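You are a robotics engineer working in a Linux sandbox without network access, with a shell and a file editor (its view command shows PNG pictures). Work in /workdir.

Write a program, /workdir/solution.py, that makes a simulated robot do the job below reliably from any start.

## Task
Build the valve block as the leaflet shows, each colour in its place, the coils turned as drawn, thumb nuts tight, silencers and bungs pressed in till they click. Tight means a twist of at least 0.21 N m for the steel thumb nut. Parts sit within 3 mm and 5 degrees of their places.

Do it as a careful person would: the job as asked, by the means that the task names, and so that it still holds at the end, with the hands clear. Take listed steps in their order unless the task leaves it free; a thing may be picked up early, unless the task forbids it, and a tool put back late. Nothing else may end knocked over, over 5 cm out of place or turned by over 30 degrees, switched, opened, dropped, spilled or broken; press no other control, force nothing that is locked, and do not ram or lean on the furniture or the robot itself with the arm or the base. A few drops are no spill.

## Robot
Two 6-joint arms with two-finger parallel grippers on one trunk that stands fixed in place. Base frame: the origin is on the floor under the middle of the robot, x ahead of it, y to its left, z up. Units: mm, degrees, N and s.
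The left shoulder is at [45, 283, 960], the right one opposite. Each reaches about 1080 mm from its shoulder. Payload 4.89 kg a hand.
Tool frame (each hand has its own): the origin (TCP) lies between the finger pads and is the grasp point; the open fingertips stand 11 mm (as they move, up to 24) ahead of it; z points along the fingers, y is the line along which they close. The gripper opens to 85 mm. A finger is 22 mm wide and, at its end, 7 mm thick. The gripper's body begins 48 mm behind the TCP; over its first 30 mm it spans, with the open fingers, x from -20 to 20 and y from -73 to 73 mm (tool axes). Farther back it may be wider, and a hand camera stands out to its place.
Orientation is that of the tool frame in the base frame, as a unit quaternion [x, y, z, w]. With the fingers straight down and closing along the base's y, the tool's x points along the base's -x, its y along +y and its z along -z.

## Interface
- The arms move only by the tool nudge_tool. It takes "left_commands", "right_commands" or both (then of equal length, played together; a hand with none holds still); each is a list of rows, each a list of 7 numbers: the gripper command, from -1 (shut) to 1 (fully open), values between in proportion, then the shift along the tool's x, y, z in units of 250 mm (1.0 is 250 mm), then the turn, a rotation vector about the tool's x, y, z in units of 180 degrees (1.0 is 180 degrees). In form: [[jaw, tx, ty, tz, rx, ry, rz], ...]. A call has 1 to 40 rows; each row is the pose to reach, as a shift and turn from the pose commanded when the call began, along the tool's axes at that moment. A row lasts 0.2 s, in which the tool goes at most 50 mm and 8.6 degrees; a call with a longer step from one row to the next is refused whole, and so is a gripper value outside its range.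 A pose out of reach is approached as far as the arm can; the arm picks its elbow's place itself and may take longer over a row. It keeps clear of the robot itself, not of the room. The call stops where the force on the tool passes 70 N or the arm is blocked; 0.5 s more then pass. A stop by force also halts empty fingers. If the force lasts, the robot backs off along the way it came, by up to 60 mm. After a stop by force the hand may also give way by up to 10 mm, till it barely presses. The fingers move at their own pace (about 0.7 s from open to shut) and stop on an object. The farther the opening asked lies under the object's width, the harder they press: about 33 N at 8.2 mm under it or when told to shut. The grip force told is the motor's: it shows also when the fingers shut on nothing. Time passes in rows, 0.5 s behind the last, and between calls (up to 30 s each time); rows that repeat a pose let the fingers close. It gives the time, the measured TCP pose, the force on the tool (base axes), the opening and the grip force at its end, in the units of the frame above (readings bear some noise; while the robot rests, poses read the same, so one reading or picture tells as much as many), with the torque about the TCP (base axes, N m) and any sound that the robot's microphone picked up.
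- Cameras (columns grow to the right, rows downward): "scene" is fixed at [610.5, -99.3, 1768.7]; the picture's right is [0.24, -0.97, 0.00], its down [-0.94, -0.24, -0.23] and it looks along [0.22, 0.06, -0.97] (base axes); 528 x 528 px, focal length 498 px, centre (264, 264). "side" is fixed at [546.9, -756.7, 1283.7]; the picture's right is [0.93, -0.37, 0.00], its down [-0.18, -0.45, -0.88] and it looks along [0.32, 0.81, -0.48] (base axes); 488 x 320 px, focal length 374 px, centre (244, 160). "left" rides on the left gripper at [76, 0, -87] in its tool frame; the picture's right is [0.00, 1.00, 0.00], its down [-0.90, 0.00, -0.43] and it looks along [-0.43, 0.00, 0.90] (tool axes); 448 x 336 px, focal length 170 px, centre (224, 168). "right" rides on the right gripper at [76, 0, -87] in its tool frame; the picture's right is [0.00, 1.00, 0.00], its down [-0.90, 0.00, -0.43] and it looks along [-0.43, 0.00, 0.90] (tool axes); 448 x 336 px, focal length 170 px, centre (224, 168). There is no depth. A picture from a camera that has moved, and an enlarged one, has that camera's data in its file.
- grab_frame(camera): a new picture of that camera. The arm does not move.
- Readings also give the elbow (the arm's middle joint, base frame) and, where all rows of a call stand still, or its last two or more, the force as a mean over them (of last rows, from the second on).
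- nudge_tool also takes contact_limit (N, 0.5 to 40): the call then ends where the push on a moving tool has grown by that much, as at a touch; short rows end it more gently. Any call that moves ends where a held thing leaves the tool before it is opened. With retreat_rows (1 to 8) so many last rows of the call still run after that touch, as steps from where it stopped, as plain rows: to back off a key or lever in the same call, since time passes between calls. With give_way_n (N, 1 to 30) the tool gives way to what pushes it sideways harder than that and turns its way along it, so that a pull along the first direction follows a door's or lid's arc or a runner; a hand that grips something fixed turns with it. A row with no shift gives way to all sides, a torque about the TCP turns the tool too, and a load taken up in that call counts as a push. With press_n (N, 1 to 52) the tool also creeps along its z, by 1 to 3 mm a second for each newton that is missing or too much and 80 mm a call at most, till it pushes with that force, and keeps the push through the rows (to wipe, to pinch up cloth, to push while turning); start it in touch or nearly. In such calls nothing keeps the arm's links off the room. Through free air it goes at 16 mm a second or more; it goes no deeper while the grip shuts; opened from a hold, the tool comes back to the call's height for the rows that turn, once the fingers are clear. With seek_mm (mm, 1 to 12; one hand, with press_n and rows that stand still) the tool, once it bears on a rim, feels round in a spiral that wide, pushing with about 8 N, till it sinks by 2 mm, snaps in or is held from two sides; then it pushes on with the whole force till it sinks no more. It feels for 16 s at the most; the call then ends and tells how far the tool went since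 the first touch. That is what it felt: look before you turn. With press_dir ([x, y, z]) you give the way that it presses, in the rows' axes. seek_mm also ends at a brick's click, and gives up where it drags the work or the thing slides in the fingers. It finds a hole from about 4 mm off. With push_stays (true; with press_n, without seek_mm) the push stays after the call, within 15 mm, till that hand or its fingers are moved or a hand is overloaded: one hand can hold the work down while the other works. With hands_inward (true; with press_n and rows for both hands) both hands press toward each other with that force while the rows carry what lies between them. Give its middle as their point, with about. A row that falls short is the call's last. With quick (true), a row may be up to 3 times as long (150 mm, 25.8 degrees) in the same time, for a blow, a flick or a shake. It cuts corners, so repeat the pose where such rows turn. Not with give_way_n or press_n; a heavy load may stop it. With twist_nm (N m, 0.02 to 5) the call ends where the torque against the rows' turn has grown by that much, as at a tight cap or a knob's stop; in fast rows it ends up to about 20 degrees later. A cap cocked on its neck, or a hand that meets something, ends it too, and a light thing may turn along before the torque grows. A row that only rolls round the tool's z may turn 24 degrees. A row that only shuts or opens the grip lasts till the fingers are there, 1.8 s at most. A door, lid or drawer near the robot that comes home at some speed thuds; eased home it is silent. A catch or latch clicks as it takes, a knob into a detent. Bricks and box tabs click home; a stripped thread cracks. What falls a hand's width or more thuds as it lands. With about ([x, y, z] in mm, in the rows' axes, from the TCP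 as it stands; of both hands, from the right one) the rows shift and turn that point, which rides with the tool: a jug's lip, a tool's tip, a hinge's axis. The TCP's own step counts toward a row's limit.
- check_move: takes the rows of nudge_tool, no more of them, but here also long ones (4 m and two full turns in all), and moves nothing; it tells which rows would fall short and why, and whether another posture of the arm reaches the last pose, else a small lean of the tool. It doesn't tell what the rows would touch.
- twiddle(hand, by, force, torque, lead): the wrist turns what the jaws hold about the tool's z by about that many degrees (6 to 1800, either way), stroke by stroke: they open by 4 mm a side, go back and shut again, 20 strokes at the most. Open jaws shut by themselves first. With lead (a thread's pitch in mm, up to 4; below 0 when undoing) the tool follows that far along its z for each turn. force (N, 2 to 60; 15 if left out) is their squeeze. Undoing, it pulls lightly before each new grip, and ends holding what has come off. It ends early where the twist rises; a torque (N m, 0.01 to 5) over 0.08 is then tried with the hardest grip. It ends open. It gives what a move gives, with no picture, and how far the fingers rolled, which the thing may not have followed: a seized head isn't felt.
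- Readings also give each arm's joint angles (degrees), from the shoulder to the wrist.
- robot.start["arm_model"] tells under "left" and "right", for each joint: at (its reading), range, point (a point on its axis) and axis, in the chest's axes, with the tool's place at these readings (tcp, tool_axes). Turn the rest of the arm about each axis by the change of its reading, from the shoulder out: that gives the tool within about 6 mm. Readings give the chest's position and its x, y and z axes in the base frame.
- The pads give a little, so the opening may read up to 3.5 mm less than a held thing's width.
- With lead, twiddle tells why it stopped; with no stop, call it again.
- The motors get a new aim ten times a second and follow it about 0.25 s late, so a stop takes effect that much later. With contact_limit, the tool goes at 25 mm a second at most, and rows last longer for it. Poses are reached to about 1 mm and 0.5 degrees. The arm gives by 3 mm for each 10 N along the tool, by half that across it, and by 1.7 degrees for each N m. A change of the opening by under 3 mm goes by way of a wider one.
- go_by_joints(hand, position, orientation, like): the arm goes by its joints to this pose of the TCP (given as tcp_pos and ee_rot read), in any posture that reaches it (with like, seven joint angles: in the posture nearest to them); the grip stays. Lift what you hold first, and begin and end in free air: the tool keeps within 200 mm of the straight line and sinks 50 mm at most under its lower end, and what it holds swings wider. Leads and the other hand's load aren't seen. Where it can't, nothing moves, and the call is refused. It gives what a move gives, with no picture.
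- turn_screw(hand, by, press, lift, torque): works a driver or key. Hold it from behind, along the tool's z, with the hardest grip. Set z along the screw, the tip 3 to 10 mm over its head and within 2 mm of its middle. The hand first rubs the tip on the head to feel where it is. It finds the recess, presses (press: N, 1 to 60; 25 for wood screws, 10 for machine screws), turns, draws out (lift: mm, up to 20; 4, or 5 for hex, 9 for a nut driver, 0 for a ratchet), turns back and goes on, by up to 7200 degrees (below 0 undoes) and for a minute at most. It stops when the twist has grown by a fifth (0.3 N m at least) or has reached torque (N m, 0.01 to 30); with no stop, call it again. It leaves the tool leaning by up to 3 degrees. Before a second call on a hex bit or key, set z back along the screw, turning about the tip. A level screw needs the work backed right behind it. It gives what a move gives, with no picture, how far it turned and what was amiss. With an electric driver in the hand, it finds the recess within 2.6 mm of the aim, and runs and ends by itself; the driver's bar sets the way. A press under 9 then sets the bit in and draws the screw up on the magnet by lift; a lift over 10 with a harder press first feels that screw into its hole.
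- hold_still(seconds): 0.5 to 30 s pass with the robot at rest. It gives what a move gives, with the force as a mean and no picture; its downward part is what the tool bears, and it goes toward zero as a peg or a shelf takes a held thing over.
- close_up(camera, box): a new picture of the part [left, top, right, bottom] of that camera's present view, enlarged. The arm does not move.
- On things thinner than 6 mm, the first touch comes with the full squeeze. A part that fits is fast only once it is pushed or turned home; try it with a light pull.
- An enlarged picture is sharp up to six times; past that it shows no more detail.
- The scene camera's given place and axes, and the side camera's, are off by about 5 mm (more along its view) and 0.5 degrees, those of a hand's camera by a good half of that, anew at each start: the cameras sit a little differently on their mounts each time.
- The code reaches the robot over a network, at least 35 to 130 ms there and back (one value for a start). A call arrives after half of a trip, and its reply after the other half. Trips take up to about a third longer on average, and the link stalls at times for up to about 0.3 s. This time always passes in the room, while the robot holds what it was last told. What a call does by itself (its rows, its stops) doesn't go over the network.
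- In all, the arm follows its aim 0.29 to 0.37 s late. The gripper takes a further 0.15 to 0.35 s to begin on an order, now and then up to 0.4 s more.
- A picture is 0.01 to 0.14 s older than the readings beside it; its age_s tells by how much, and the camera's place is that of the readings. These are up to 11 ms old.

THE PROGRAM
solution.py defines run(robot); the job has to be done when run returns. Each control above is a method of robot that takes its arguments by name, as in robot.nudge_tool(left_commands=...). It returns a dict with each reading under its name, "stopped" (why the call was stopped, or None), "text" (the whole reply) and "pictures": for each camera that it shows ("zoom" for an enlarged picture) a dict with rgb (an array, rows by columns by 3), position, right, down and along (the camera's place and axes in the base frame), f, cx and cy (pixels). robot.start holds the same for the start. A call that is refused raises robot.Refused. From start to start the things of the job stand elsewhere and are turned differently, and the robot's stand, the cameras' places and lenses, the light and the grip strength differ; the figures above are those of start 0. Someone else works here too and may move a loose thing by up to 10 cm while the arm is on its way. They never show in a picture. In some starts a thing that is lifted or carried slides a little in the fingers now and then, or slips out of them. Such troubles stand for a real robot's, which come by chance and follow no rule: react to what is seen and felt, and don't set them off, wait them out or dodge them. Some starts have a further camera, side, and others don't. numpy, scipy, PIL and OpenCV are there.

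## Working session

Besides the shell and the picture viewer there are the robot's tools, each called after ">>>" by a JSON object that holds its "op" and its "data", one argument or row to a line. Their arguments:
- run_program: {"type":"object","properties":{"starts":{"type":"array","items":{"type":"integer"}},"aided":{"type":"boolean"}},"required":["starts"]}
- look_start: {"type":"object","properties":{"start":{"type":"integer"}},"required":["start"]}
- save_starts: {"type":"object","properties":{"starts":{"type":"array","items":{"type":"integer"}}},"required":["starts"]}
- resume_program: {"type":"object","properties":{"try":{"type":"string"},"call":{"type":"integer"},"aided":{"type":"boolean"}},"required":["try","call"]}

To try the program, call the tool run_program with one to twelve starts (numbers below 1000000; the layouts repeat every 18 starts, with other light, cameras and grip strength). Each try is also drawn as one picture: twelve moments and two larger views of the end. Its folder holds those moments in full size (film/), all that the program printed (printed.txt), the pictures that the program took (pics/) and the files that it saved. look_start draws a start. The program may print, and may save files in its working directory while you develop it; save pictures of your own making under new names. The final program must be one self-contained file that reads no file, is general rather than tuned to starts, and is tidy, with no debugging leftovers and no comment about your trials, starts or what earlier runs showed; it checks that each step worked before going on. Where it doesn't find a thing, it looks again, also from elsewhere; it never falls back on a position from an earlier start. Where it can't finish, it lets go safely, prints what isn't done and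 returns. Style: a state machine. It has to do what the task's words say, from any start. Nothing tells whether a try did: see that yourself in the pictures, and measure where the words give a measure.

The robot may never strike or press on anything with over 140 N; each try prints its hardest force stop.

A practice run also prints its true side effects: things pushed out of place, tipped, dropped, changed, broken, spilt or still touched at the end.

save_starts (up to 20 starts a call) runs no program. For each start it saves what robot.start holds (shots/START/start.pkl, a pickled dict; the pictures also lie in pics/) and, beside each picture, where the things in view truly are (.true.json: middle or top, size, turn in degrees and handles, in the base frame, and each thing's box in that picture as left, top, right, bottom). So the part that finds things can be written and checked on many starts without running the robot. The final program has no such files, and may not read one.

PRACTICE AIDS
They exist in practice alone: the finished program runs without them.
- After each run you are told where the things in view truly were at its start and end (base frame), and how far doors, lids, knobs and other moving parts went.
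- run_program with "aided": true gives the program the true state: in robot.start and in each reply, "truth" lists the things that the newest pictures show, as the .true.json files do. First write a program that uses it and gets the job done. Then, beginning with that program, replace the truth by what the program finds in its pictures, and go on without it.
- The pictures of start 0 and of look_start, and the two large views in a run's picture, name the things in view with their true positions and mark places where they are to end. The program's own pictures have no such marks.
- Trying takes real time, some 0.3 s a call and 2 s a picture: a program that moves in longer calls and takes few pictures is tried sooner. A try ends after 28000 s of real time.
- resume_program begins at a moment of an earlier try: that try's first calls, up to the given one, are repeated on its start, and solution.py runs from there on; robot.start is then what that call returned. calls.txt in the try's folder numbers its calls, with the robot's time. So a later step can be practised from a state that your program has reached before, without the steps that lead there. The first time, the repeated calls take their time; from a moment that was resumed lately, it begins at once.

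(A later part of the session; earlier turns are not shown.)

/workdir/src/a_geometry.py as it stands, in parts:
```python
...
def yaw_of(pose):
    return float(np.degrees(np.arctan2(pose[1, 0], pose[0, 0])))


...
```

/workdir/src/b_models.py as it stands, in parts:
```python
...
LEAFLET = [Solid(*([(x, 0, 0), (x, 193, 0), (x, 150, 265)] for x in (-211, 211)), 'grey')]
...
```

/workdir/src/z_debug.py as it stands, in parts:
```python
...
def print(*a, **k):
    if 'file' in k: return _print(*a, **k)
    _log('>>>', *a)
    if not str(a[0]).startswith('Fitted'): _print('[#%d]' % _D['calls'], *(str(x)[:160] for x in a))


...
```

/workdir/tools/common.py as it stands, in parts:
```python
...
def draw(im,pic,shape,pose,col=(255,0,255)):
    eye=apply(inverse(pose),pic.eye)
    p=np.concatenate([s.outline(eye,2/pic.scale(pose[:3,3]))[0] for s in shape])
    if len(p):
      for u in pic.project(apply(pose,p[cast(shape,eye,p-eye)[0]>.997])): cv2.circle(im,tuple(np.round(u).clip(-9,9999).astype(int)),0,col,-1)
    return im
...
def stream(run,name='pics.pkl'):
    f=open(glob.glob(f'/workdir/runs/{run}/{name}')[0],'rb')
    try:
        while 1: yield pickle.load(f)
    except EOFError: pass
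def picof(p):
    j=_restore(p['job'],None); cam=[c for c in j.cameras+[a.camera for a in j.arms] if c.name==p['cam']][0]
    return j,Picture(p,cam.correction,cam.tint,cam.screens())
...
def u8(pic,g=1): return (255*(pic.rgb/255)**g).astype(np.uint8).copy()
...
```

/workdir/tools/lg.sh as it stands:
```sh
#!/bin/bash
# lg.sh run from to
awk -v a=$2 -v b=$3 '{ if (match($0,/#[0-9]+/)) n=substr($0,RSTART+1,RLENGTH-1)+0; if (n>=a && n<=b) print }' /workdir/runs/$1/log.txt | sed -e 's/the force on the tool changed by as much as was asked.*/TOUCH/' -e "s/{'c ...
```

```bash
cd /workdir; cat src/z_debug.py; cat exp/full.py; ls runs/012_start32 runs/012_start32/film; tools/lg.sh 012_start32 466 612 150
```

```text
# ======================= development only =======================
import pickle, time, traceback, sys, io, base64, zlib
np.set_printoptions(suppress=True, linewidth=200, precision=1)
_D = dict(n=0, calls=0, t=0, t0=time.time(), job=None, pics=[], truth=None)
_SHAPES = {'BLOCK': BLOCK, 'RACK': RACK, 'CRADLE': CRADLE, 'LEAFLET': LEAFLET, **{'s' + k.name: k.shape for k in KINDS}, **{'k' + k.name: k for k in KINDS}}


class _P(pickle.Pickler):
    def persistent_id(self, o):
        if isinstance(o, _Spy): return 'robot'
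        if isinstance(o, type) and o.__module__ == __name__: return 'c' + o.__name__
        for n, v in _SHAPES.items():
            if o is v: return n


def _plain(o):
    """object graph -> plain data"""
    memo = {}
    def f(o):
        if isinstance(o, _Spy): return ('@robot',)
        for n, v in _SHAPES.items():
            if o is v: return ('@shape', n)
        if isinstance(o, list): return [f(x) for x in o]
        if isinstance(o, tuple): return ('@tuple', [f(x) for x in o])
        if isinstance(o, (Job, Arm, Camera, Cell, Part, Transfer, Grasp, Solid)):
            if id(o) in memo: return ('@ref', memo[id(o)])
            memo[id(o)] = n = len(memo)
            d = {k: v for k, v in vars(o).items() if k not in ('skin',)}
            if 'frame' in d and isinstance(d['frame'], dict): d['frame'] = dict(d['frame'], rgb=np.zeros_like(d['frame']['rgb']))
            if d.get('room') is not None: d['room'] = d['room'].clip(0, 255).astype(np.uint8)
            return ('@obj', n, type(o).__name__, {k: f(v) for k, v in d.items()})
        return o
    return zlib.compress(pickle.dumps(f(o)))


def _restore(blob, robot):
    memo = {}
    def f(o):
        if isinstance(o, list): return [f(x) for x in o]
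        if isinstance(o, tuple):
            if o[0] == '@robot': return robot
            if o[0] == '@shape': return _SHAPES[o[1]]
            if o[0] == '@tuple': return tuple(f(x) for x in o[1])
            if o[0] == '@ref': return memo[o[1]]
            c = globals()[o[2]]; x = memo[o[1]] = c.__new__(c)
            x.__dict__.update({k: f(v) for k, v in o[3].items()}); return x
        return o
    return f(pickle.loads(zlib.decompress(blob)))


def _log(*a):
    with open('log.txt', 'a') as f: print(*a, file=f)


def _six(p): return np.r_[p[:3, 3], rotation_vector(p)]


class _Spy:
    def __init__(s, r): s.r = r; s.start = r.start; s.Refused = r.Refused
    def __getattr__(s, name):
        def call(**k):
            try: r = getattr(s.r, name)(**k)
            finally: _D['calls'] += 1
            _D['t'] = r.get('t', _D['t'])
            if name in ('close_up', 'grab_frame'):
                p = dict(next(iter(r['pictures'].values()))); n = _D['calls']; j = _D['job']
                arm = j and next((a for a in j.arms if a.name == k['camera']), None)
                p.update(cam=k['camera'], truth=r.get('truth'), n=n, state=_D.get('state'), job=_plain(j) if j else None)
                with open('pics.pkl', 'ab') as f: pickle.dump(p, f)
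                _log('   #%d pic %s' % (n, k['camera']))
                if r.get('truth') and j and j.transfer.part and arm:
                    nm = j.part.kind.name.split()
                    ts = [t for t in r['truth'] if nm[0] in t['name'] and nm[-1] in t['name']]
                    if ts:
                        t = min(ts, key=lambda t: np.linalg.norm(t['centre'] - arm.pose[:3, 3])); _log('      truth', t['centre'], t['yaw'], t['tilt'], t['foot_top_z'])
            else:
                h = k.get('hand') or ('left' if 'left_commands' in k else 'right')
                extra = [l[:150] for l in r['text'].split('\n') if not l.startswith(('left_', 'right_', 'chest', 't:', 'left joints', 'right joints'))]
                opts = {a: b for a, b in k.items() if a in ('contact_limit', 'press_n', 'seek_mm', 'by', 'torque')}
                _log('   #%d %s %s %s t%.0f' % (_D['calls'], name[:5], h[0], len(k.get(h + '_commands', '')), r['t']), r[h + '_tcp_pos'], 'F', r[h + '_force'], 'w', r[h + '_grip_width'], opts or '', extra or '')
            return r
        return call


def _wrap(name, show):
    f = globals()[name]
    def g(*a, **k):
        r = f(*a, **k)
        try: show(r, *a, **k)
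        except Exception: _log(traceback.format_exc())
        return r
    globals()[name] = g


_wrap('identify', lambda r, p, k, g, o: r.score > 0.9 and _log('      see', k.name, r.pose[:3, 3], '%.1f tilt %.0f  %.2f %.2f' % (yaw_of(r.pose), tilt_of(r.pose), r.colours, r.edges), r.sure))
_wrap('fit_hand_camera', lambda r, p, b: _log('      cam', _six(r[0]).round(2).tolist(), 'block', _six(r[1]).round(2).tolist()))
_wrap('locate_in_hand', lambda r, p, k, e, pads: _log('      held NONE') if r is None else _log('      held', _six(inverse(pads) @ r @ inverse(e) @ pads), 'share %.2f' % EdgeMatch(p, k.shape, r, .8).share(r), 'off goal', _six(inverse(_D['job'].goal) @ r)))
_wrap('locate_gripped', lambda r, p, k, e, o: _log('      gripped NONE') if r is None else _log('      gripped', _six(inverse(e) @ r), 'share %.2f' % EdgeMatch(p, k.shape, r, .9, o).share(r)))
_wrap('label_evidence', lambda r, *a: _log('      label %.2f' % r))
_wrap('refine', lambda r, p, sh, pose, *a, **k: _D.get('state') in ('CHECK_SEAT', 'INSPECT') and _log('      seat' if _D['state'] != 'INSPECT' else '      final', _six(inverse(pose) @ r[0]), '%.2f' % r[1]))
_print = print


def print(*a, **k):
    if 'file' in k: return _print(*a, **k)
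    _log('>>>', *a)
    if not str(a[0]).startswith('Fitted'): _print('[#%d]' % _D['calls'], *(str(x)[:160] for x in a))


def run(robot):
    spy = _Spy(robot)
    try:
        if _RESUME:
            job = _restore(base64.b64decode(_RESUME[1]), spy); state = State[_RESUME[0]]; _D['calls'] = _RESUME[2]
        else:
            job = Job(spy); state = State.FIND_BLOCK
        _D['job'] = job
        while state is not State.DONE:
            t = job.transfer; _D['state'] = state.name
            _log('== %s #%d t%.0f real %.0f' % (state.name, _D['calls'], _D['t'], time.time() - _D['t0']),
                 *(['%s %s w%d tilt %.0f/%.0f cost %.1f' % (t.part.kind.name, t.arm.name, t.grasp.width, 180 - tilt_of(t.source @ t.tool), 180 - tilt_of(t.goal @ t.tool), t.cost), t.source[:3, 3], t.goal[:3, 3], t.tool[:3, 3]] if t.arm and state.name in ('APPROACH', 'GRASP') else []))
            with open('states.pkl', 'ab') as f: pickle.dump((state.name, _D['calls'], _plain(job)), f)
            state = _hook(job, state) or job.advance(state)
        print('fitted', len(job.cell.fitted), 't', _D['t'], 'real', round(time.time() - _D['t0']))
    except Exception:
        _print(traceback.format_exc())


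_RESUME = None
def _hook(job, state): return None
def _hook(job, state):
    if job.setbacks >= 4: return State.DONE
runs/012_start32:
calls.txt
film
film.png
log.txt
pics
pics.pkl
printed.txt
solution.py
states.pkl

runs/012_start32/film:
00_0s.png
01_41s.png
02_79s.png
03_144s.png
04_226s.png
05_323s.png
06_502s.png
07_709s.png
08_939s.png
09_1176s.png
10_1379s.png
11_1610s.png
 #466 nudge r 1 t1154 [744.8, -208.1, 796.7] F [-0.7, -0.8, -0.1] w 23.8 
== CHECK_SEAT #466 t1154 real 1687
 #467 nudge r 5 t1156 [743.6, -207.6, 842.0] F [0.2, -0.3, 0.5] w 23.8 
 #468 nudge r 1 t1157 [743.9, -207.7, 841.9] F [-0.4, 0.3, 0.3] w 23.8 
 #469 pic right
 truth [745.0, -208.0, 772.0] -134.0 0 [758.0, 786.0]
 seat [-0. 0. 0. 0. 0. 0.] 0.90
>>> Fitted: bung
== CHOOSE #469 t1157 real 1690
== APPROACH #469 t1157 real 1691 bung right w14 tilt 0/0 cost 1.5 [759. 23.8 743.9] [ 782.9 -244.9 757.9] [-0. 0. 39.5]
 #470 nudge r 5 t1160 [743.8, -208.9, 890.0] F [0.2, -0.2, -0.1] w 23.8 
 #471 nudge r 17 t1164 [758.8, 24.1, 890.4] F [-0.3, 0.4, -0.3] w 23.8 
 #472 go_by r 0 t1165 [758.9, 24.0, 890.4] F [-0.5, -0.1, 0.6] w 23.8 
 #473 nudge r 4 t1166 [758.6, 24.0, 844.7] F [0.7, -0.3, 0.2] w 23.8 
 #474 pic right
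 truth [758.0, 24.0, 758.0] -45.0 0 [744.0, 772.0]
 see bung [758.8 24.1 743.9] 135.0 tilt 0 0.90 0.87 True
== GRASP #474 t1166 real 1699 bung right w14 tilt 0/0 cost 0.0 [758.8 24.1 743.9] [ 782.9 -244.9 757.9] [-0. 0. 39.5]
 #475 nudge r 3 t1168 [758.9, 23.9, 839.0] F [0.2, 0.2, -0.2] w 23.8 
 #476 nudge r 16 t1172 [758.8, 24.1, 783.5] F [0.0, 0.7, 0.7] w 23.8 CL 
 #477 nudge r 1 t1173 [758.8, 24.1, 783.5] F [-0.4, -0.3, 0.0] w 14.0 
 #478 pic right
 truth [759.0, 24.0, 758.0] -44.0 1 [744.0, 772.0]
 gripped [0.4 0.5 0. 0. 0. 0. ] share 1.00
== CARRY #478 t1173 real 1705
 #479 nudge r 8 t1176 [757.9, 25.2, 906.2] F [0.0, -0.6, 0.1] w 14.0 
 #480 nudge r 18 t1178 [779.6, -80.7, 906.1] F [-0.7, 0.0, 0.1] w 0.0 ['heard: thud', 'stopped in row 9 (right hand): the held thing left the tool; th
>>> CARRY: the right arm stopped short: stopped in row 9 (right hand): the held thing left the tool; the commanded pose is now the measured one
== RECOVER #480 t1178 real 1711
 #481 hold_ r 0 t1180 [779.4, -79.8, 906.0] F [0.2, -0.5, 0.6] w 0.0 
 #482 nudge r 1 t1181 [779.5, -79.8, 906.0] F [0.7, -0.7, 0.2] w 22.8 
== SURVEY #482 t1181 real 1713
 #483 nudge r 19 t1186 [329.4, -328.9, 1059.2] F [-0.1, 0.9, 0.0] w 22.8 
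 #484 go_by r 0 t1187 [329.7, -329.9, 1060.3] F [0.8, 0.4, -0.5] w 22.8 
 #485 pic scene
Traceback (most recent call last):
 File "solution.py", line 2079, in g
 try: show(r, *a, **k)
 ~~~~^^^^^^^^^^^^
TypeError: <lambda>() takes 5 positional arguments but 6 were given

Traceback (most recent call last):
 File "solution.py", line 2079, in g
 try: show(r, *a, **k)
 ~~~~^^^^^^^^^^^^
TypeError: <lambda>() takes 5 positional arguments but 6 were given

Traceback (most recent call last):
 File "solution.py", line 2079, in g
 try: show(r, *a, **k)
 ~~~~^^^^^^^^^^^^
TypeError: <lambda>() takes 5 positional arguments but 6 were given

Traceback (most recent call last):
 File "solution.py", line 2079, in g
 try: show(r, *a, **k)
 ~~~~^^^^^^^^^^^^
TypeError: <lambda>() takes 5 positional arguments but 6 were given

Traceback (most recent call last):
 File "solution.py", line 2079, in g
 try: show(r, *a, **k)
 ~~~~^^^^^^^^^^^^
TypeError: <lambda>() takes 5 positional arguments but 6 were given

 #486 pic scene
 #487 pic scene
 #488 pic scene
 #489 pic scene
 #490 pic scene
 #491 pic scene
 #492 pic scene
 #493 pic scene
 #494 pic scene
 #495 pic scene
 #496 pic scene
 #497 pic scene
 #498 pic scene
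 #499 pic scene
Traceback (most recent call last):
 File "solution.py", line 2079, in g
 try: show(r, *a, **k)
 ~~~~^^^^^^^^^^^^
TypeError: <lambda>() takes 5 positional arguments but 6 were given

Traceback (most recent call last):
 File "solution.py", line 2079, in g
 try: show(r, *a, **k)
 ~~~~^^^^^^^^^^^^
TypeError: <lambda>() takes 5 positional arguments but 6 were given

 #500 pic scene
 #501 pic scene
 #502 pic scene
 #503 pic scene
 #504 pic scene
 #505 pic scene
 #506 pic scene
 #507 pic scene
Traceback (most recent call last):
 File "solution.py", line 2079, in g
 try: show(r, *a, **k)
 ~~~~^^^^^^^^^^^^
TypeError: <lambda>() takes 5 positional arguments but 6 were given

Traceback (most recent call last):
 File "solution.py", line 2079, in g
 try: show(r, *a, **k)
 ~~~~^^^^^^^^^^^^
TypeError: <lambda>() takes 5 positional arguments but 6 were given

 #508 pic scene
 #509 pic side
 #510 pic side
 #511 pic side
 #512 pic side
 #513 pic side
 #514 pic side
 #515 pic side
 #516 pic side
 #517 pic side
 #518 pic side
 #519 pic side
 #520 pic side
 #521 pic side
 #522 pic side
 #523 pic side
 #524 pic side
 #525 pic side
 #526 pic side
 #527 pic side
 #528 pic side
 #529 pic side
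 #530 pic side
 #531 pic side
 #532 pic side
== SEARCH #532 t1187 real 1754
 #533 nudge l 20 t1201 [706.0, 8.9, 926.9] F [-0.6, -0.8, 0.2] w 59.6 
 #534 nudge l 3 t1202 [736.0, -78.2, 907.6] F [0.4, -0.3, -0.2] w 59.6 
 #535 go_by l 0 t1203 [735.0, -80.0, 905.3] F [0.4, 1.0, -0.2] w 59.6 
 #536 pic left
 truth [795.0, -111.0, 747.0] 12.0 90 [738.0, 756.0]
Traceback (most recent call last):
 File "solution.py", line 2079, in g
 try: show(r, *a, **k)
 ~~~~^^^^^^^^^^^^
TypeError: <lambda>() takes 5 positional arguments but 6 were given

Traceback (most recent call last):
 File "solution.py", line 2079, in g
 try: show(r, *a, **k)
 ~~~~^^^^^^^^^^^^
TypeError: <lambda>() takes 5 positional arguments but 6 were given

Traceback (most recent call last):
 File "solution.py", line 2079, in g
 try: show(r, *a, **k)
 ~~~~^^^^^^^^^^^^
TypeError: <lambda>() takes 5 positional arguments but 6 were given

 #537 nudge l 7 t1206 [685.5, -275.8, 888.5] F [-0.2, -0.2, -0.3] w 59.6 
 #538 go_by l 0 t1207 [687.1, -275.6, 888.1] F [0.0, 0.5, 0.2] w 59.6 
 #539 pic left
 truth [745.0, -208.0, 772.0] -134.0 0 [758.0, 786.0]
 #540 nudge l 7 t1209 [508.3, -65.1, 905.9] F [-0.5, -0.3, 0.8] w 59.6 
 #541 go_by l 0 t1210 [508.2, -64.4, 905.7] F [0.0, 0.0, -0.5] w 59.6 
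 #542 pic left
 truth [745.0, -208.0, 772.0] -134.0 0 [758.0, 786.0]
 #543 nudge l 10 t1213 [875.6, -31.8, 888.6] F [0.9, -0.5, -1.0] w 59.6 
 #544 go_by l 0 t1214 [877.0, -31.1, 888.4] F [0.5, 1.0, 0.5] w 59.6 
 #545 pic left
 truth [795.0, -111.0, 747.0] 12.0 90 [738.0, 756.0]
 #546 nudge l 9 t1217 [737.4, 165.8, 906.1] F [-0.2, -0.8, 0.1] w 59.6 
 #547 go_by l 0 t1218 [737.7, 165.6, 906.1] F [0.5, -0.5, -0.4] w 59.6 
 #548 pic left
 truth [795.0, -111.0, 747.0] 12.0 90 [738.0, 756.0]
 #549 nudge l 16 t1222 [558.0, -265.9, 905.6] F [0.8, -0.3, -0.2] w 59.6 
 #550 go_by l 0 t1224 [557.9, -265.9, 905.7] F [0.0, -0.3, -0.2] w 59.6 
 #551 pic left
 truth [745.0, -208.0, 772.0] -134.0 0 [758.0, 786.0]
 #552 nudge l 20 t1228 [462.1, 242.9, 1015.9] F [-0.3, -0.1, -0.5] w 59.6 
 #553 nudge l 8 t1231 [330.0, 329.8, 1060.1] F [0.7, 0.1, -1.1] w 59.6 
 #554 go_by l 0 t1232 [329.9, 329.8, 1060.2] F [-0.3, 0.6, 0.4] w 59.6 
 #555 nudge r 16 t1236 [910.6, -309.1, 894.0] F [0.4, 0.2, 0.0] w 22.8 
 #556 go_by r 0 t1237 [910.5, -309.4, 893.5] F [-0.2, 0.0, -0.3] w 22.8 
 #557 pic right
 truth [745.0, -208.0, 772.0] -134.0 0 [758.0, 786.0]
 #558 nudge r 19 t1242 [505.3, 149.8, 905.1] F [0.1, 0.5, -0.2] w 22.8 
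 #559 go_by r 0 t1243 [505.7, 149.7, 905.1] F [-0.6, -0.3, 0.2] w 22.8 
 #560 pic right
 truth [795.0, -111.0, 747.0] 12.0 90 [738.0, 756.0]
 #561 nudge r 13 t1246 [876.1, 101.3, 892.4] F [0.3, -0.4, -0.3] w 22.8 
 #562 go_by r 0 t1247 [876.1, 101.7, 892.0] F [0.0, -0.1, 0.2] w 22.8 
 #563 pic right
 truth [795.0, -111.0, 747.0] 12.0 90 [738.0, 756.0]
 #564 nudge r 20 t1252 [756.0, -533.7, 902.1] F [1.1, 0.4, -0.3] w 22.8 
 #565 nudge r 1 t1253 [736.4, -554.6, 905.4] F [-0.1, 0.4, 0.4] w 22.8 
 #566 go_by r 0 t1254 [737.0, -554.2, 905.1] F [-0.3, 0.5, 0.1] w 22.8 
 #567 pic right
 truth [745.0, -208.0, 772.0] -134.0 0 [758.0, 786.0]
 #568 nudge r 20 t1259 [414.3, -127.6, 904.8] F [-0.3, -0.7, 0.0] w 22.8 
 #569 nudge r 6 t1261 [279.0, -94.9, 905.2] F [-0.6, -0.3, 0.8] w 22.8 
 #570 go_by r 0 t1262 [278.4, -95.2, 905.0] F [-0.3, 0.8, -0.2] w 22.8 
 #571 pic right
 truth [745.0, -208.0, 772.0] -134.0 0 [758.0, 786.0]
 #572 nudge r 20 t1267 [330.3, -329.8, 1060.3] F [-0.4, 0.3, 0.3] w 22.8 
 #573 go_by r 0 t1268 [330.3, -329.6, 1060.2] F [0.2, -0.8, 0.6] w 22.8 
 #574 nudge l 12 t1272 [734.5, 379.4, 905.6] F [-0.2, -0.2, -0.9] w 59.6 
 #575 go_by l 0 t1272 [734.4, 379.5, 905.4] F [-0.3, 0.1, -0.7] w 59.6 
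 #576 pic left
 truth [795.0, -111.0, 747.0] 12.0 90 [738.0, 756.0]
 #577 nudge l 12 t1276 [328.8, 329.7, 1059.8] F [0.0, -1.0, 0.5] w 59.6 
 #578 go_by l 0 t1277 [330.0, 329.9, 1060.1] F [0.3, -1.0, -0.3] w 59.6 
 #579 nudge r 12 t1280 [506.4, -539.1, 906.2] F [0.4, -0.5, -0.2] w 22.8 
 #580 go_by r 0 t1281 [505.1, -539.1, 905.3] F [-0.2, -0.5, 0.3] w 22.8 
 #581 pic right
 truth [745.0, -208.0, 772.0] -134.0 0 [758.0, 786.0]
 #582 nudge r 11 t1284 [910.8, -539.4, 892.4] F [0.4, 1.1, -0.8] w 22.8 
 #583 go_by r 0 t1285 [910.4, -538.4, 893.3] F [-0.1, -0.3, -0.7] w 22.8 
 #584 pic right
 truth [745.0, -208.0, 772.0] -134.0 0 [758.0, 786.0]
 #585 nudge r 20 t1290 [477.7, -335.7, 896.2] F [0.2, 0.0, -0.6] w 22.8 
 #586 nudge r 6 t1292 [335.7, -310.2, 910.6] F [0.0, 0.2, 0.0] w 22.8 
 #587 go_by r 0 t1293 [335.6, -309.3, 910.7] F [0.0, 0.8, -0.3] w 22.8 
 #588 pic right
 truth [745.0, -208.0, 772.0] -134.0 0 [758.0, 786.0]
 #589 nudge r 20 t1298 [830.6, -317.5, 893.9] F [-0.1, -0.1, 1.1] w 22.8 
 #590 nudge r 9 t1301 [1097.4, -309.8, 892.0] F [-0.3, 0.6, 0.3] w 22.8 
 #591 go_by r 0 t1302 [1097.3, -309.7, 892.7] F [-0.5, 0.2, 0.6] w 22.8 
 #592 pic right
 truth [745.0, -208.0, 772.0] -134.0 0 [758.0, 786.0]
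 #593 nudge r 20 t1307 [480.2, 159.4, 895.3] F [-1.0, -0.1, 0.1] w 22.8 
 #594 nudge r 6 t1309 [276.3, 149.9, 905.8] F [0.4, 0.1, 0.1] w 22.8 
 #595 go_by r 0 t1310 [276.2, 149.7, 905.9] F [0.1, 0.5, 0.5] w 22.8 
 #596 pic right
 truth [795.0, -111.0, 747.0] 12.0 90 [738.0, 756.0]
 #597 nudge r 20 t1315 [388.2, -210.5, 1008.6] F [-0.2, 0.2, 0.6] w 22.8 
 #598 nudge r 10 t1318 [329.8, -330.2, 1060.6] F [-0.6, -0.2, 0.6] w 22.8 
 #599 go_by r 0 t1319 [329.9, -330.1, 1060.5] F [0.7, 0.3, -0.2] w 22.8 
 #600 nudge l 7 t1321 [506.1, 379.0, 905.5] F [-0.1, 0.0, -0.3] w 59.6 
 #601 go_by l 0 t1322 [505.9, 379.1, 905.5] F [0.3, 0.0, -0.2] w 59.6 
 #602 pic left
 truth [795.0, -111.0, 747.0] 12.0 90 [738.0, 756.0]
 #603 nudge l 10 t1325 [828.2, 381.4, 889.0] F [-6.0, -2.9, 1.5] w 59.6 ['stops so far: 1, the hardest at 86 N', 'stopped in row 10 (left hand): the f
>>> SEARCH: the left arm stopped short: stopped in row 10 (left hand): the force on the tool passed its limit at 86 N (the readings are from after the
== RECOVER #603 t1325 real 1860
 #604 nudge r 1 t1326 [329.7, -330.1, 1060.6] F [0.1, -0.6, -0.8] w 22.8 ['stops so far: 1, the hardest at 86 N']
== SURVEY #604 t1326 real 1861
 #605 nudge l 13 t1329 [331.3, 335.8, 1063.1] F [-0.6, 0.0, -0.2] w 59.6 ['stops so far: 1, the hardest at 86 N']
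 #606 go_by l 0 t1330 [330.1, 330.0, 1059.9] F [0.2, 0.0, -0.5] w 59.6 ['stops so far: 1, the hardest at 86 N']
 #607 pic scene
Traceback (most recent call last):
 File "solution.py", line 2079, in g
 try: show(r, *a, **k)
 ~~~~^^^^^^^^^^^^
TypeError: <lambda>() takes 5 positional arguments but 6 were given

Traceback (most recent call last):
 File "solution.py", line 2079, in g
 try: show(r, *a, **k)
 ~~~~^^^^^^^^^^^^
TypeError: <lambda>() takes 5 positional arguments but 6 were given

Traceback (most recent call last):
 File "solution.py", line 2079, in g
 try: show(r, *a, **k)
 ~~~~^^^^^^^^^^^^
TypeError: <lambda>() takes 5 positional arguments but 6 were given

Traceback (most recent call last):
 File "solution.py", line 2079, in g
 try: show(r, *a, **k)
 ~~~~^^^^^^^^^^^^
TypeError: <lambda>() takes 5 positional arguments but 6 were given

Traceback (most recent call last):
 File "solution.py", line 2079, in g
 try: show(r, *a, **k)
 ~~~~^^^^^^^^^^^^
TypeError: <lambda>() takes 5 positional arguments but 6 were given

 #608 pic scene
 #609 pic scene
 #610 pic scene
 #611 pic scene
 #612 pic scene
```

```bash
cd /workdir; sed -i "s/_wrap('identify', lambda r, p, k, g, o: /_wrap('identify', lambda r, p, k, *a: /" src/z_debug.py; cat src/c_vision.py
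```

```text
# ----------------------------------------------------------------------------
# Pictures
# ----------------------------------------------------------------------------

BENCH_TINT = np.array([-0.195, -0.105])

# Hue range (degrees, in the plane of log red/green and log blue/green) and least saturation.
HUES = {'red': (-34, 15, 0.33), 'orange': (-58, -22, 0.45), 'bronze': (-85, -55, 0.42), 'brass': (-100, -50, 0.3),
        'yellow': (-102, -76, 0.7), 'green': (-172, -120, 0.48), 'blue': (100, 165, 0.36)}


def ramp(values, low, high):
    return np.clip((values - low) / (high - low), 0, 1).astype(np.float32)


def chroma_of(rgb):
    logs = np.log(rgb + 4)
    return np.dstack([logs[..., 0] - logs[..., 1], logs[..., 2] - logs[..., 1]])


def colour_cast(rgb):
    """The camera's tint, taken from the pale green of the bench."""
    smooth = cv2.GaussianBlur(rgb.astype(np.float32), (0, 0), 2)
    chroma = chroma_of(smooth)[(smooth[..., 1] > 50) & (smooth.max(axis=2) < 235)]
    green = chroma[np.abs(chroma.sum(axis=1) - BENCH_TINT.sum()) < 0.13]
    if len(green) < 500:
        return np.zeros(2)
    middle = np.median(green, axis=0)
    for _ in range(4):
        middle = np.median(chroma[np.linalg.norm(chroma - middle, axis=1) < 0.08], axis=0)
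    return middle - BENCH_TINT


def stated_pose(data):
    left, _, right = np.linalg.svd(np.array([data['right'], data['down'], data['along']], float).T)
    pose = shift(*data['position'])
    pose[:3, :3] = left @ right
    return pose


class Picture:
    """An image with its camera's pose. `screens` lists (shape, pose) of what rides in front of the lens."""

    def __init__(self, data, correction, tint, screens=()):
        self.rgb = np.asarray(data['rgb'], np.float32)
        self.stated = stated_pose(data)
        self.pose = self.stated @ correction
        self.focal = float(data['f'])
        self.middle = np.array([data['cx'], data['cy']], float) - 0.5
        self.size = np.array(self.rgb.shape[1::-1])
        self.tint = tint
        self.screens = list(screens)

    @property
    def eye(self):
        return self.pose[:3, 3]

    @cached_property
    def tones(self):
        return cv2.GaussianBlur(16 * np.sqrt(self.rgb + 6), (0, 0), 0.9)

    @cached_property
    def grain(self):
        return max(1.6, float(np.median(np.linalg.norm(self.tones[::3, 2:] - self.tones[::3, :-2], axis=2))))

    @cached_property
    def colours(self):
        """For each colour name, how much each pixel has that colour (0 to 1)."""
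        smooth = cv2.GaussianBlur(self.rgb, (0, 0), 1.0)
        chroma = chroma_of(smooth) - self.tint
        light = smooth.mean(axis=2)
        saturation = np.linalg.norm(chroma, axis=2)
        hue = np.degrees(np.arctan2(chroma[..., 1], chroma[..., 0]))
        lit = ramp(smooth.max(axis=2), 22, 36)
        glare = ramp(smooth.max(axis=2), 240, 252)
        maps = {name: lit * ramp(saturation, least * 0.85, least * 1.15) * ramp(hue, low - 4, low + 4) * ramp(hue, high + 4, high - 4)
                for name, (low, high, least) in HUES.items()}
        greenness = np.minimum(chroma.sum(axis=2) / BENCH_TINT.sum(), chroma[..., 0] / BENCH_TINT[0])
        greenish = lit * (1 - glare) * ramp(greenness, 0.45, 0.7) * ramp(np.linalg.norm(chroma - BENCH_TINT, axis=2), 0.22, 0.15)
        light /= np.median(light[greenish > 0.5]) if greenish.mean() > 0.02 else 130.0
        maps['bench'] = greenish * ramp(light, 0.38, 0.55)
        maps['grey'] = (1 - maps['bench']) * (1 - lit * (1 - greenish) * ramp(saturation, 0.27, 0.4))
        maps['dark'] = maps['grey'] * ramp(light, 1.1, 0.7)
        maps['pale'] = maps['grey'] * ramp(light, 0.45, 0.85)
        return maps

    def pixels(self, local):
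        return local[..., :2] / np.maximum(local[..., 2:], 1.0) * self.focal + self.middle

    def project(self, points):
        return self.pixels(apply(inverse(self.pose), points))

    def rays(self, pixels):
        flat = (np.asarray(pixels, float) - self.middle) / self.focal
        return np.concatenate([flat, np.ones(flat.shape[:-1] + (1,))], axis=-1) @ self.pose[:3, :3].T

    def on_level(self, pixel, height):
        ray = self.rays(pixel)
        return self.eye + ray * (height - self.eye[2]) / min(ray[2], -1e-3)

    def holds(self, pixels, border=0):
        return np.all((pixels >= border) & (pixels <= self.size - 1 - border), axis=-1)

    def scale(self, point):
        """Pixels for each mm at this point."""
        return self.focal / max(20.0, (point - self.eye) @ self.pose[:3, 2])

    def colour_at(self, name, pixels):
        pixels = np.clip(pixels, -9, 9999).astype(np.float32)
        return cv2.remap(self.colours[name], pixels[..., 0], pixels[..., 1], cv2.INTER_LINEAR)

    def trace(self, shape, pose, rays):
        return cast(shape, apply(inverse(pose), self.eye), rays @ pose[:3, :3])

    def cover(self, others, rays):
        """Along each ray, where it first meets a screen or one of the other (shape, pose)."""
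        return cover([*self.screens, *others], self.eye, rays)

    def shows(self, solid, pose, others):
        """Whether the solid lies in the picture, with most of it in open view."""
        points = apply(pose, 0.8 * solid.corners + 0.2 * solid.centre)
        return bool(self.holds(self.project(points), 4).all() and np.mean(self.cover(others, points - self.eye) > 1) > 0.55)


def level_grid(centre, reach, step):
    """A square of level points round the centre; rows run along y, columns along x."""
    line = np.arange(-int(reach / step), int(reach / step) + 1) * step
    xs, ys = np.meshgrid(line, line)
    return np.dstack([xs, ys, np.zeros(xs.shape)]) + centre


# ----------------------------------------------------------------------------
# Fitting a shape's edges to a picture
# ----------------------------------------------------------------------------


class EdgeMatch:
    """Pairs points on a shape's visible edges with the picture's edges within `window` mm."""

    def __init__(self, picture, shape, pose, window, others=()):
        self.picture = picture
        eye = apply(inverse(pose), picture.eye)
        scale = picture.scale(apply(pose, shape[0].centre))
        outlines = [solid.outline(eye, max(1.5, 4 / scale)) for solid in shape]
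        points, tangents, weights = (np.concatenate(column) for column in zip(*outlines))
        world = apply(pose, points)
        pixels = picture.project(world)
        shown = (picture.holds(pixels, 3) & (cast(shape, eye, points - eye)[0] > 0.997)
                 & (picture.cover(others, world - picture.eye) > 0.995))
        points, tangents, weights, pixels = points[shown], tangents[shown], weights[shown], pixels[shown]
        self.expected = float(weights.sum())
        self.reach = int(max(2, round(window * scale)))
        self.tolerance = max(1.0, 0.5 * min(window, 1.2) * scale)
        self.points, self.weights, self.targets = points, weights, pixels
        self.normals = unit(picture.project(apply(pose, points + 0.1 * tangents)) - pixels)[:, ::-1] * (-1, 1)
        if len(points):
            self._search()

    def _search(self):
        steps = np.arange(-self.reach - 2, self.reach + 3)
        lines = (self.targets[:, None] + self.normals[:, None] * steps[:, None]).astype(np.float32)
        profile = cv2.remap(self.picture.tones, lines[..., 0], lines[..., 1], cv2.INTER_LINEAR,
                            borderMode=cv2.BORDER_REPLICATE)
        contrast = np.linalg.norm(profile[:, 2:] - profile[:, :-2], axis=2)
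        before, here, after = contrast[:, :-2], contrast[:, 1:-1], contrast[:, 2:]
        peaks = (here > before) & (here >= after) & (here > 2.8 * self.picture.grain)
        merit = np.where(peaks, np.sqrt(here) * np.exp(-(steps[2:-2] / self.reach) ** 2), 0)
        best = np.arange(len(merit)), merit.argmax(axis=1)
        bend = np.minimum(before[best] - 2 * here[best] + after[best], -1e-6)
        offset = steps[2:-2][best[1]] + np.clip(0.5 * (before[best] - after[best]) / bend, -1, 1)
        self.targets = self.targets + self.normals * offset[:, None]
        self.found = self.weights * peaks[best]
        self.weights = self.found * np.minimum(1, here[best] / 25)

    def errors(self, in_camera):
        return np.sum((self.picture.pixels(apply(in_camera, self.points)) - self.targets) * self.normals, axis=1)

    def share(self, pose):
        """The part of the shape's visible edges that the picture confirms."""
        if self.expected < 8:
            return 0.0
        close = np.abs(self.errors(inverse(self.picture.pose) @ pose)) < self.tolerance
        return float(self.found[close].sum() / self.expected)


def solve(matches, in_camera, values, spread, rounds=3):
    """Robust least squares on edge matches; `in_camera(match, values)` is the shape's pose in that camera."""
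    def errors(trial):
        return np.concatenate([match.errors(in_camera(match, trial)) for match in matches])

    weights = np.concatenate([match.weights for match in matches])
    slack = np.concatenate([np.full(len(match.weights), max(0.7, match.reach / 4)) for match in matches])
    spread = np.asarray(spread, float)
    free = np.flatnonzero(spread)
    values = np.array(values, float)
    for _ in range(rounds):
        error = errors(values)
        slopes = np.array([(errors(values + 0.01 * np.eye(len(values))[i]) - error) / 0.01 for i in free])
        weighted = slopes * weights / (slack ** 2 + error ** 2) / 4
        prior = spread[free] ** -2
        values[free] -= np.linalg.solve(weighted @ slopes.T + np.diag(prior), weighted @ error + prior * values[free])
    return values


def refine(picture, shape, pose, spread, windows, others=(), pivot=None):
    """Fits the pose; `spread` is the doubt in shift and turn of the `pivot` (if None, the base's axes at its centre).

    Gives the pose and the share of the edges that match.
    """
    if pivot is None:
        pivot = shift(*apply(pose, shape[0].centre))
    ahead, behind = inverse(picture.pose) @ pivot, inverse(pivot) @ pose
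    values = np.zeros(6)
    for window in windows:
        match = EdgeMatch(picture, shape, pose, window, others)
        if match.expected < 8:
            return pose, 0.0
        values = solve([match], lambda _, trial: ahead @ twist(trial) @ behind, values, spread)
        pose = pivot @ twist(values) @ behind
    return pose, match.share(pose)


ON_LEVEL = (5, 5, 0, 0, 0, 10)


def level_spread(kind, pose):
    return ON_LEVEL if kind.symmetry or abs(pose[2, 2]) < 0.9 else ON_LEVEL[:5] + (0,)


# ----------------------------------------------------------------------------
# Finding things
# ----------------------------------------------------------------------------


def find_slabs(picture, colour, size, centre, reach, yaws=range(0, 180, 3), others=(), count=1):
    """Poses of the level rectangles of this colour that stand out best from the bench round them."""
    step = 2.5
    grid = level_grid(centre, reach, step)
    pixels = picture.project(grid)
    open_view = picture.holds(pixels) & np.isinf(picture.cover(others, grid.reshape(-1, 3) - picture.eye)).reshape(grid.shape[:2])
    inside = (2 * picture.colour_at(colour, pixels) - 1) * open_view
    outside = (2 * picture.colour_at('bench', pixels) - 1) * open_view if colour == 'grey' else -inside
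    half = np.array(size) / 2
    patch = level_grid(np.zeros(3), np.hypot(*half) + 18, step)
    best, best_yaw = np.full(inside.shape, -np.inf), np.zeros(inside.shape)
    for yaw in yaws:
        beyond = (np.abs(apply(turn(z=-yaw), patch)[..., :2]) - half).max(axis=2)
        slab, ring = beyond <= 0, (beyond > 0) & (beyond < 14)
        score = sum(cv2.filter2D(image, -1, (mask / mask.sum()).astype(np.float32), borderType=cv2.BORDER_CONSTANT)
                    for image, mask in ((inside, slab), (outside, ring)))
        best_yaw[score > best] = yaw
        best = np.maximum(best, score)
    peaks = sorted(zip(*np.nonzero((best == ndimage.maximum_filter(best, 21)) & (best > 0.4))), key=lambda at: -best[at])
    return [shift(*grid[at]) @ turn(z=best_yaw[at]) for at in peaks[:count]]


def best_fit(picture, shape, guesses, spread, windows, others=()):
    fits = [refine(picture, shape, guess, spread, windows, others) for guess in guesses]
    return max(fits, key=lambda fit: fit[1], default=(None, 0.0))


def block_guesses(picture, centre, reach, yaws=range(0, 180, 3), count=1):
    plate = BLOCK[0]
    slabs = find_slabs(picture, 'grey', np.ptp(plate.corners, axis=0)[:2], centre + (0, 0, PLATE_TOP), reach, yaws, count=count)
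    return [[slab @ turn(z=way) @ shift(0, -plate.centre[1], -PLATE_TOP) for way in (0, 180)] for slab in slabs]


def find_leaflet(picture, block):
    """The leaflet stands behind the block: a board with bench before and beside its foot."""
    along, up = np.linspace(-200, 200, 17), np.linspace(0.03, 0.4, 6)
    slope = LEAFLET[0].corners[2] * (0, 1, 1)
    board = [(x, 0, 0) + slope * rise for x in along for rise in (0.02, 0.5, 0.95)]
    board += [(x, 0, 0) + slope * rise for x in (-204, 204) for rise in up]
    bench = [(x, -8, 0) for x in along] + [(x, 0, 0) + slope * rise for x in (-220, 220) for rise in up]
    spots = apply(block, level_grid(np.array([0, 300, 0]), 300, 6).reshape(-1, 1, 3))
    guesses = []
    for yaw in yaw_of(block) + np.arange(-30, 31, 2):
        on_board, on_bench = (picture.project(spots + apply(turn(z=yaw), points)) for points in (board, bench))
        score = picture.colour_at('bench', on_bench).mean(axis=1) - 2 * picture.colour_at('bench', on_board).mean(axis=1)
        score += picture.colour_at('pale', on_board).mean(axis=1)
        guesses.append((score.max(), shift(*spots[score.argmax(), 0]) @ turn(z=yaw)))
    score, pose = max(guesses, key=lambda guess: guess[0])
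    return refine(picture, LEAFLET, pose, (5, 5, 0, 0, 0, 2), (8, 6, 4))[0] if score > 0.8 else None


class Patch:
    """A coarse grid of pixels round a point, on which shapes are compared with the picture's colours."""

    def __init__(self, picture, kind, point, others):
        self.picture, self.kind = picture, kind
        radius = kind.radius
        cell = max(0.9, radius / 45, min(radius / 22, 1.6))
        self.step = cell * picture.scale(point)
        self.slide = int(12 / cell)
        line = np.arange(-int(1.2 * radius / cell) - self.slide - 3, int(1.2 * radius / cell) + self.slide + 4)
        self.grid = np.dstack(np.meshgrid(line, line)) * self.step + picture.project(point)
        self.rays = picture.rays(self.grid).reshape(-1, 3)
        cover = picture.cover(others, self.rays).reshape(self.grid.shape[:2])
        self.empty = picture.holds(self.grid) & np.isinf(cover)
        self.shown = picture.holds(self.grid) & (cover > picture.focal / picture.scale(point))
        telling = self.empty if kind.colour == 'grey' else self.shown
        self.evidence = {solid.colour: (2 * picture.colour_at(solid.colour, self.grid) - 1) * telling
                         for solid in kind.shape if solid.colour}
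        self.spill = picture.colour_at(kind.colour, self.grid) * self.empty

    def compare(self, pose, slide=0):
        """Slides the pose by up to so many cells to where the colours agree best.

        Gives the agreement (1: perfect) for the whole part and for as much as is in view, and that pose.
        """
        index = self.picture.trace(self.kind.shape, pose, self.rays)[1].reshape(self.grid.shape[:2])
        body = (index >= 0).astype(np.uint8)
        inner = np.s_[slide:len(index) - slide, slide:len(index) - slide]

        def overlap(image, mask):
            return cv2.matchTemplate(image, mask[inner].astype(np.float32), cv2.TM_CCORR)

        score = -overlap(self.spill, cv2.dilate(body, np.ones((7, 7))) - cv2.dilate(body, np.ones((3, 3))))
        index[cv2.erode(body, np.ones((3, 3))) == 0] = -1
        whole = seen = 1.0
        for number, solid in enumerate(self.kind.shape):
            if solid.colour:
                mask = index == number
                score += overlap(self.evidence[solid.colour], mask)
                whole, seen = whole + mask.sum(), seen + (mask & self.shown).sum()
        row, column = np.unravel_index(score.argmax(), score.shape)
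        centre = apply(pose, self.kind.centre)
        pixel = self.picture.project(centre) + (np.array([column, row]) - slide) * self.step
        moved = shift(*(self.picture.on_level(pixel, centre[2]) - centre)) @ pose if slide else pose
        return float(score.max() / whole), float(score.max() / max(seen, 0.6 * whole)), moved


@dataclass(eq=False)
class Sighting:
    kind: Kind
    pose: np.ndarray
    colours: float
    edges: float

    @property
    def score(self):
        return self.colours + self.edges

    @property
    def sure(self):
        return self.colours > 0.45 and self.edges > 0.5 and self.score > (1.35 if self.kind.colour == 'grey' else 1.15)

    @property
    def centre(self):
        return apply(self.pose, self.kind.centre)


def lying(kind, attitude, yaw, point, level):
    """The pose of a part that rests on this level with its centre over the point."""
    pose = turn(z=yaw) @ attitude
    centre = apply(pose, kind.centre)
    return shift(point[0] - centre[0], point[1] - centre[1], level - apply(pose, kind.corners)[:, 2].min()) @ pose


def identify(picture, kind, guesses, others, possible=lambda pose: True):
    """Tries these rough poses of one part and gives the best sighting."""
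    def sight(guess, windows):
        pose, edges = refine(picture, kind.shape, guess, level_spread(kind, guess), windows, others)
        return Sighting(kind, pose, patch.compare(pose)[1], edges)

    patch = Patch(picture, kind, apply(guesses[0], kind.centre), others)
    rough = [patch.compare(guess, patch.slide) for guess in guesses]
    rough = sorted((found for found in rough if possible(found[2])), key=lambda found: -found[0])
    sightings = [Sighting(kind, guesses[0], 0.0, 0.0)]
    for whole, in_view, pose in rough[:4]:
        if in_view > 0.25 and whole > rough[0][0] - 0.2:
            sightings.append(sight(pose, (4, 3, 2, 1.2, 1)))
    best = max(sightings, key=lambda sighting: sighting.score)
    if 0.25 < best.edges < 0.85:
        sightings += [sight(shift(x, y) @ best.pose, (1.2, 1, 1)) for x in (-1, 1) for y in (-1, 1)]
    return max(sightings, key=lambda sighting: sighting.score)


def bore_evidence(picture, pose, others):
    """Above zero if a coil's bore is seen where this pose has it, below if it is not."""
    match = EdgeMatch(picture, COIL_BORE, pose, 1.2, others)
    facing = unit(picture.eye - pose[:3, 3]) @ pose[:3, 2]
    return facing ** 2 * (2 * match.found.sum() - match.expected) / max(match.expected, 10)


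def identify_lying(picture, kinds, point, level, others, known=None):
    """Which of these parts lies at the point, and how; `known` is the pose in which it was seen before."""
    def possible(pose):
        return obstacles.clearance(apply(pose, [solid.centre for solid in kind.shape[:2]]), 1) > 0

    obstacles, merits = Obstacles(others), {}
    trials = [] if known is None else [(kinds[0], [known], 0.1)]
    trials += [(kind, turned_copies(kind, lying(kind, attitude, 0, point, level)), 0.06 * (attitude is UPRIGHT))
               for kind in kinds for attitude in kind.attitudes]
    for kind, guesses, favour in sorted(trials, key=lambda trial: -trial[2]):
        sighting = identify(picture, kind, guesses, others, possible)
        merits[sighting] = sighting.score + favour
        if merits[sighting] > 1.9:
            break
    best = max(merits, key=merits.get)
    if best.kind is COIL and abs(best.pose[2, 1]) < 0.5:
        # Rolled onto its side or its top, a coil has the same outline.
        former = UPRIGHT if known is None else known
        rolls = [best.pose @ np.linalg.matrix_power(COIL_ROLLED, count) for count in range(4)]
        best.pose = max(rolls, key=lambda pose: bore_evidence(picture, pose, others) + 0.2 * pose[:3, 2] @ former[:3, 2])
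    return best


def label_evidence(picture, pose):
    """Above zero if a coil's label, "24 V", reads the right way up in this pose; below if upside down."""
    scale = 6
    strokes = [[(-7.8, 1.6), (-7.2, 2.5), (-5.6, 2.5), (-4.9, 1.3), (-7.7, -2.6), (-4.6, -2.6)],
               [(-0.6, -2.8), (-0.6, 2.7), (-3.3, -1.2), (0.4, -1.2)], [(3.5, 2.8), (5.6, -2.7), (7.7, 2.8)]]
    text = np.ones((8 * scale + 1, 18 * scale + 1), np.float32)
    cv2.polylines(text, [np.int32((np.array(line) * (1, -1) + (9, 4)) * scale) for line in strokes], False, 0, 4)
    text = cv2.GaussianBlur(text, (0, 0), 1.5)
    xs, zs = np.meshgrid(np.arange(-10.5, 10.5, 1 / scale), np.arange(18.7, 7.3, -1 / scale))
    pixels = picture.project(apply(pose, np.dstack([xs, np.full(xs.shape, -15), zs]))).astype(np.float32)
    face = cv2.remap(picture.tones.mean(axis=2), pixels[..., 0], pixels[..., 1], cv2.INTER_LINEAR)
    right, wrong = (cv2.matchTemplate(face, np.rot90(text, turns).copy(), cv2.TM_CCOEFF_NORMED).max() for turns in (0, 2))
    return float(right - wrong) if max(right, wrong) > 0.6 else 0.0


def seeds(picture, colour, grid, allowed, others, size):
    """Points of the level grid at which a patch of this colour, `size` cells wide, is seen."""
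    pixels = picture.project(grid)
    amount = picture.colour_at(colour, pixels) * allowed
    marked = amount > 0.2
    amount[marked] *= np.isinf(picture.cover(others, grid[marked] - picture.eye))
    amount = cv2.GaussianBlur(amount, (0, 0), size / 3)
    labels, count = ndimage.label((amount >= ndimage.maximum_filter(amount, int(size))) & (amount > 0.35))
    return [grid[labels == label].mean(axis=0) for label in range(1, count + 1)]


def turned_copies(kind, pose):
    """The pose, and the part turned on the spot to all the headings in which it looks different."""
    if kind is BAR or not kind.symmetry and abs(pose[2, 2]) > 0.9:
        return [pose]
    centre = apply(pose, kind.centre)
    return [shift(*centre) @ turn(z=yaw) @ shift(*-centre) @ pose for yaw in range(0, 360, 15)]


def misfit(kind, pose, wanted):
    """How far the part is off sideways, at its worst corner."""
    return float(np.linalg.norm((apply(pose, kind.corners) - apply(wanted, kind.corners))[:, :2], axis=1).max())


def locate_gripped(picture, kind, expected, others):
    """The pose of a part that the fingers have just closed on; None if it is not there."""
    centre = apply(expected, kind.centre)
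    guesses = [shift(*centre) @ turn(z=yaw) @ shift(*-centre) @ expected for yaw in (0, -15, 15, -30, 30)]
    for tried, needed in ((guesses[:1], 0.6), (guesses if kind.symmetry == 360 else guesses[:1], 0.45)):
        pose, share = best_fit(picture, kind.shape, tried, level_spread(kind, expected), (3, 2, 1.2, 0.9), others)
        if share > needed:
            return pose
    return None


# Ways in which a part may have moved between the pads: not at all, sunk, also swung, also crept sideways.
# For each, the doubt along and about the pads' x (level), y (closing) and z (up), and how unlikely it is.
SLIDES = (((1, 1, 0, 0, 0, 1), 0.0), ((0, 1, 5, 0, 0, 1), 0.06), ((0, 1, 5, 0, 8, 1), 0.15), ((3, 1, 5, 0, 8, 1), 0.28))


def locate_in_hand(picture, kind, expected, pads):
    """The pose of a held part, which may have slid and turned between the pads; None if it is not seen."""
    swing = min(10.0, 300 / kind.radius)
    best_merit, best_pose = 0.4, None
    for spread, handicap in SLIDES:
        if best_merit > 0.9 - handicap:
            break
        xs = (0, -5, 5) if spread[0] > 1 else (0,)
        zs = (0, -4, -8, -13, 5) if spread[2] else (0,)
        angles = swing * np.arange(-4, 5) if spread[4] else (0,)
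        for x, z, angle in itertools.product(xs, zs, angles):
            guess = pads @ twist((x, 0, z, 0, angle, 0)) @ inverse(pads) @ expected
            pose, share = refine(picture, kind.shape, guess, spread[:5] + (bool(kind.symmetry),),
                                 (3, 2, 1.2, 0.8)[not handicap:], pivot=pads)
            sideways = (apply(pose @ inverse(expected), pads[:3, 3]) - pads[:3, 3]) @ pads[:3, 0]
            merit = share - (handicap or 0.2 * (max(abs(sideways), 0.3) - 0.9))
            if merit > best_merit:
                best_merit, best_pose = merit, pose
    return best_pose


def locate_block(camera, centre, reach):
    for guesses in block_guesses(camera.overview(), centre, reach, count=3):
        picture = camera.close_up(apply(guesses[0], BLOCK[0].centre), 340)
        pose, share = best_fit(picture, BLOCK, guesses, (8, 8, 0, 0, 0, 3), (8, 6, 4, 3))
        pose, share = refine(picture, BLOCK, pose, (8, 8, 8, 0, 0, 3), (4, 3, 2, 1.5))
        if share > 0.55:
            return shift(*picture.on_level(picture.project(pose[:3, 3]), centre[2])) @ turn(z=yaw_of(pose))
    return None


def locate_rack(camera, overview, block, others):
    size = np.ptp(corners_of(RACK), axis=0)[:2] * 0.95
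    for slab in find_slabs(overview, 'grey', size, block[:3, 3] + (0, 0, RACK_TOP), 600, others=others, count=3):
        guesses = [slab @ shift(x, 0, -RACK_TOP) for x in (0, -8, 8)]
        pose, share = best_fit(camera.close_up(slab[:3, 3], 300), RACK, guesses, ON_LEVEL, (6, 4, 3, 2), others)
        if share > 0.5:
            return pose
    return None


def fit_hand_camera(pictures, block):
    """From views of the block: the correction to the camera's stated pose, and the block's pose."""
    def in_camera(match, trial):
        return inverse(match.picture.stated @ twist(trial[:6])) @ block @ twist(trial[6:])

    matches = []
    for picture in pictures:
        guesses = [block @ shift(x, y) for x in (0, -12, 12) for y in (0, -12, 12)]
        pose, share = best_fit(picture, BLOCK, guesses, (10, 10, 4, 0.4, 0.4, 2), (10, 7, 4, 2, 1.5))
        if share > 0.45:
            matches.append(EdgeMatch(picture, BLOCK, pose, 1.5))
    if len(matches) < 3:
        raise Setback('the hand camera does not make out the block')
    values, spread = np.zeros(12), (4, 4, 4, 0.4, 0.4, 0.4, 30, 30, 0.5, 0, 0, 3)
    for window in (2, 1.5, 1.2):
        values = solve(matches, in_camera, values, spread, rounds=8)
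        poses = [match.picture.pose @ in_camera(match, values) for match in matches]
        matches = [EdgeMatch(match.picture, BLOCK, pose, window) for match, pose in zip(matches, poses)]
    if np.median([match.share(pose) for match, pose in zip(matches, poses)]) < 0.45:
        raise Setback('the views of the block disagree')
    return twist(values[:6]), block @ twist(values[6:])
```

```bash
cd /workdir; cat > /tmp/v.py <<'E'
exec(open('/workdir/tools/common.py').read())
ims=[]
for p in stream('012_start32'):
    if p['n'] in (485,536,602):
        j,pic=picof(p); im=u8(pic,.8)
        if p['n']==602: draw(im,pic,LEAFLET,j.cell.leaflet)
        ims.append(cv2.resize(im,(448,336) if im.shape[0]!=im.shape[1] else (336,336))); print(j.cell.leaflet[:3,3],yaw_of(j.cell.leaflet))
    if p['n']>602: break
cv2.imwrite('/tmp/a.png',np.hstack(ims)[:,:,::-1])
E
python /tmp/v.py
```

```text
[954.01  -3.17 739.87] -47.918813256963205
[954.01  -3.17 739.87] -47.918813256963205
[954.01  -3.17 739.87] -47.918813256963205
```

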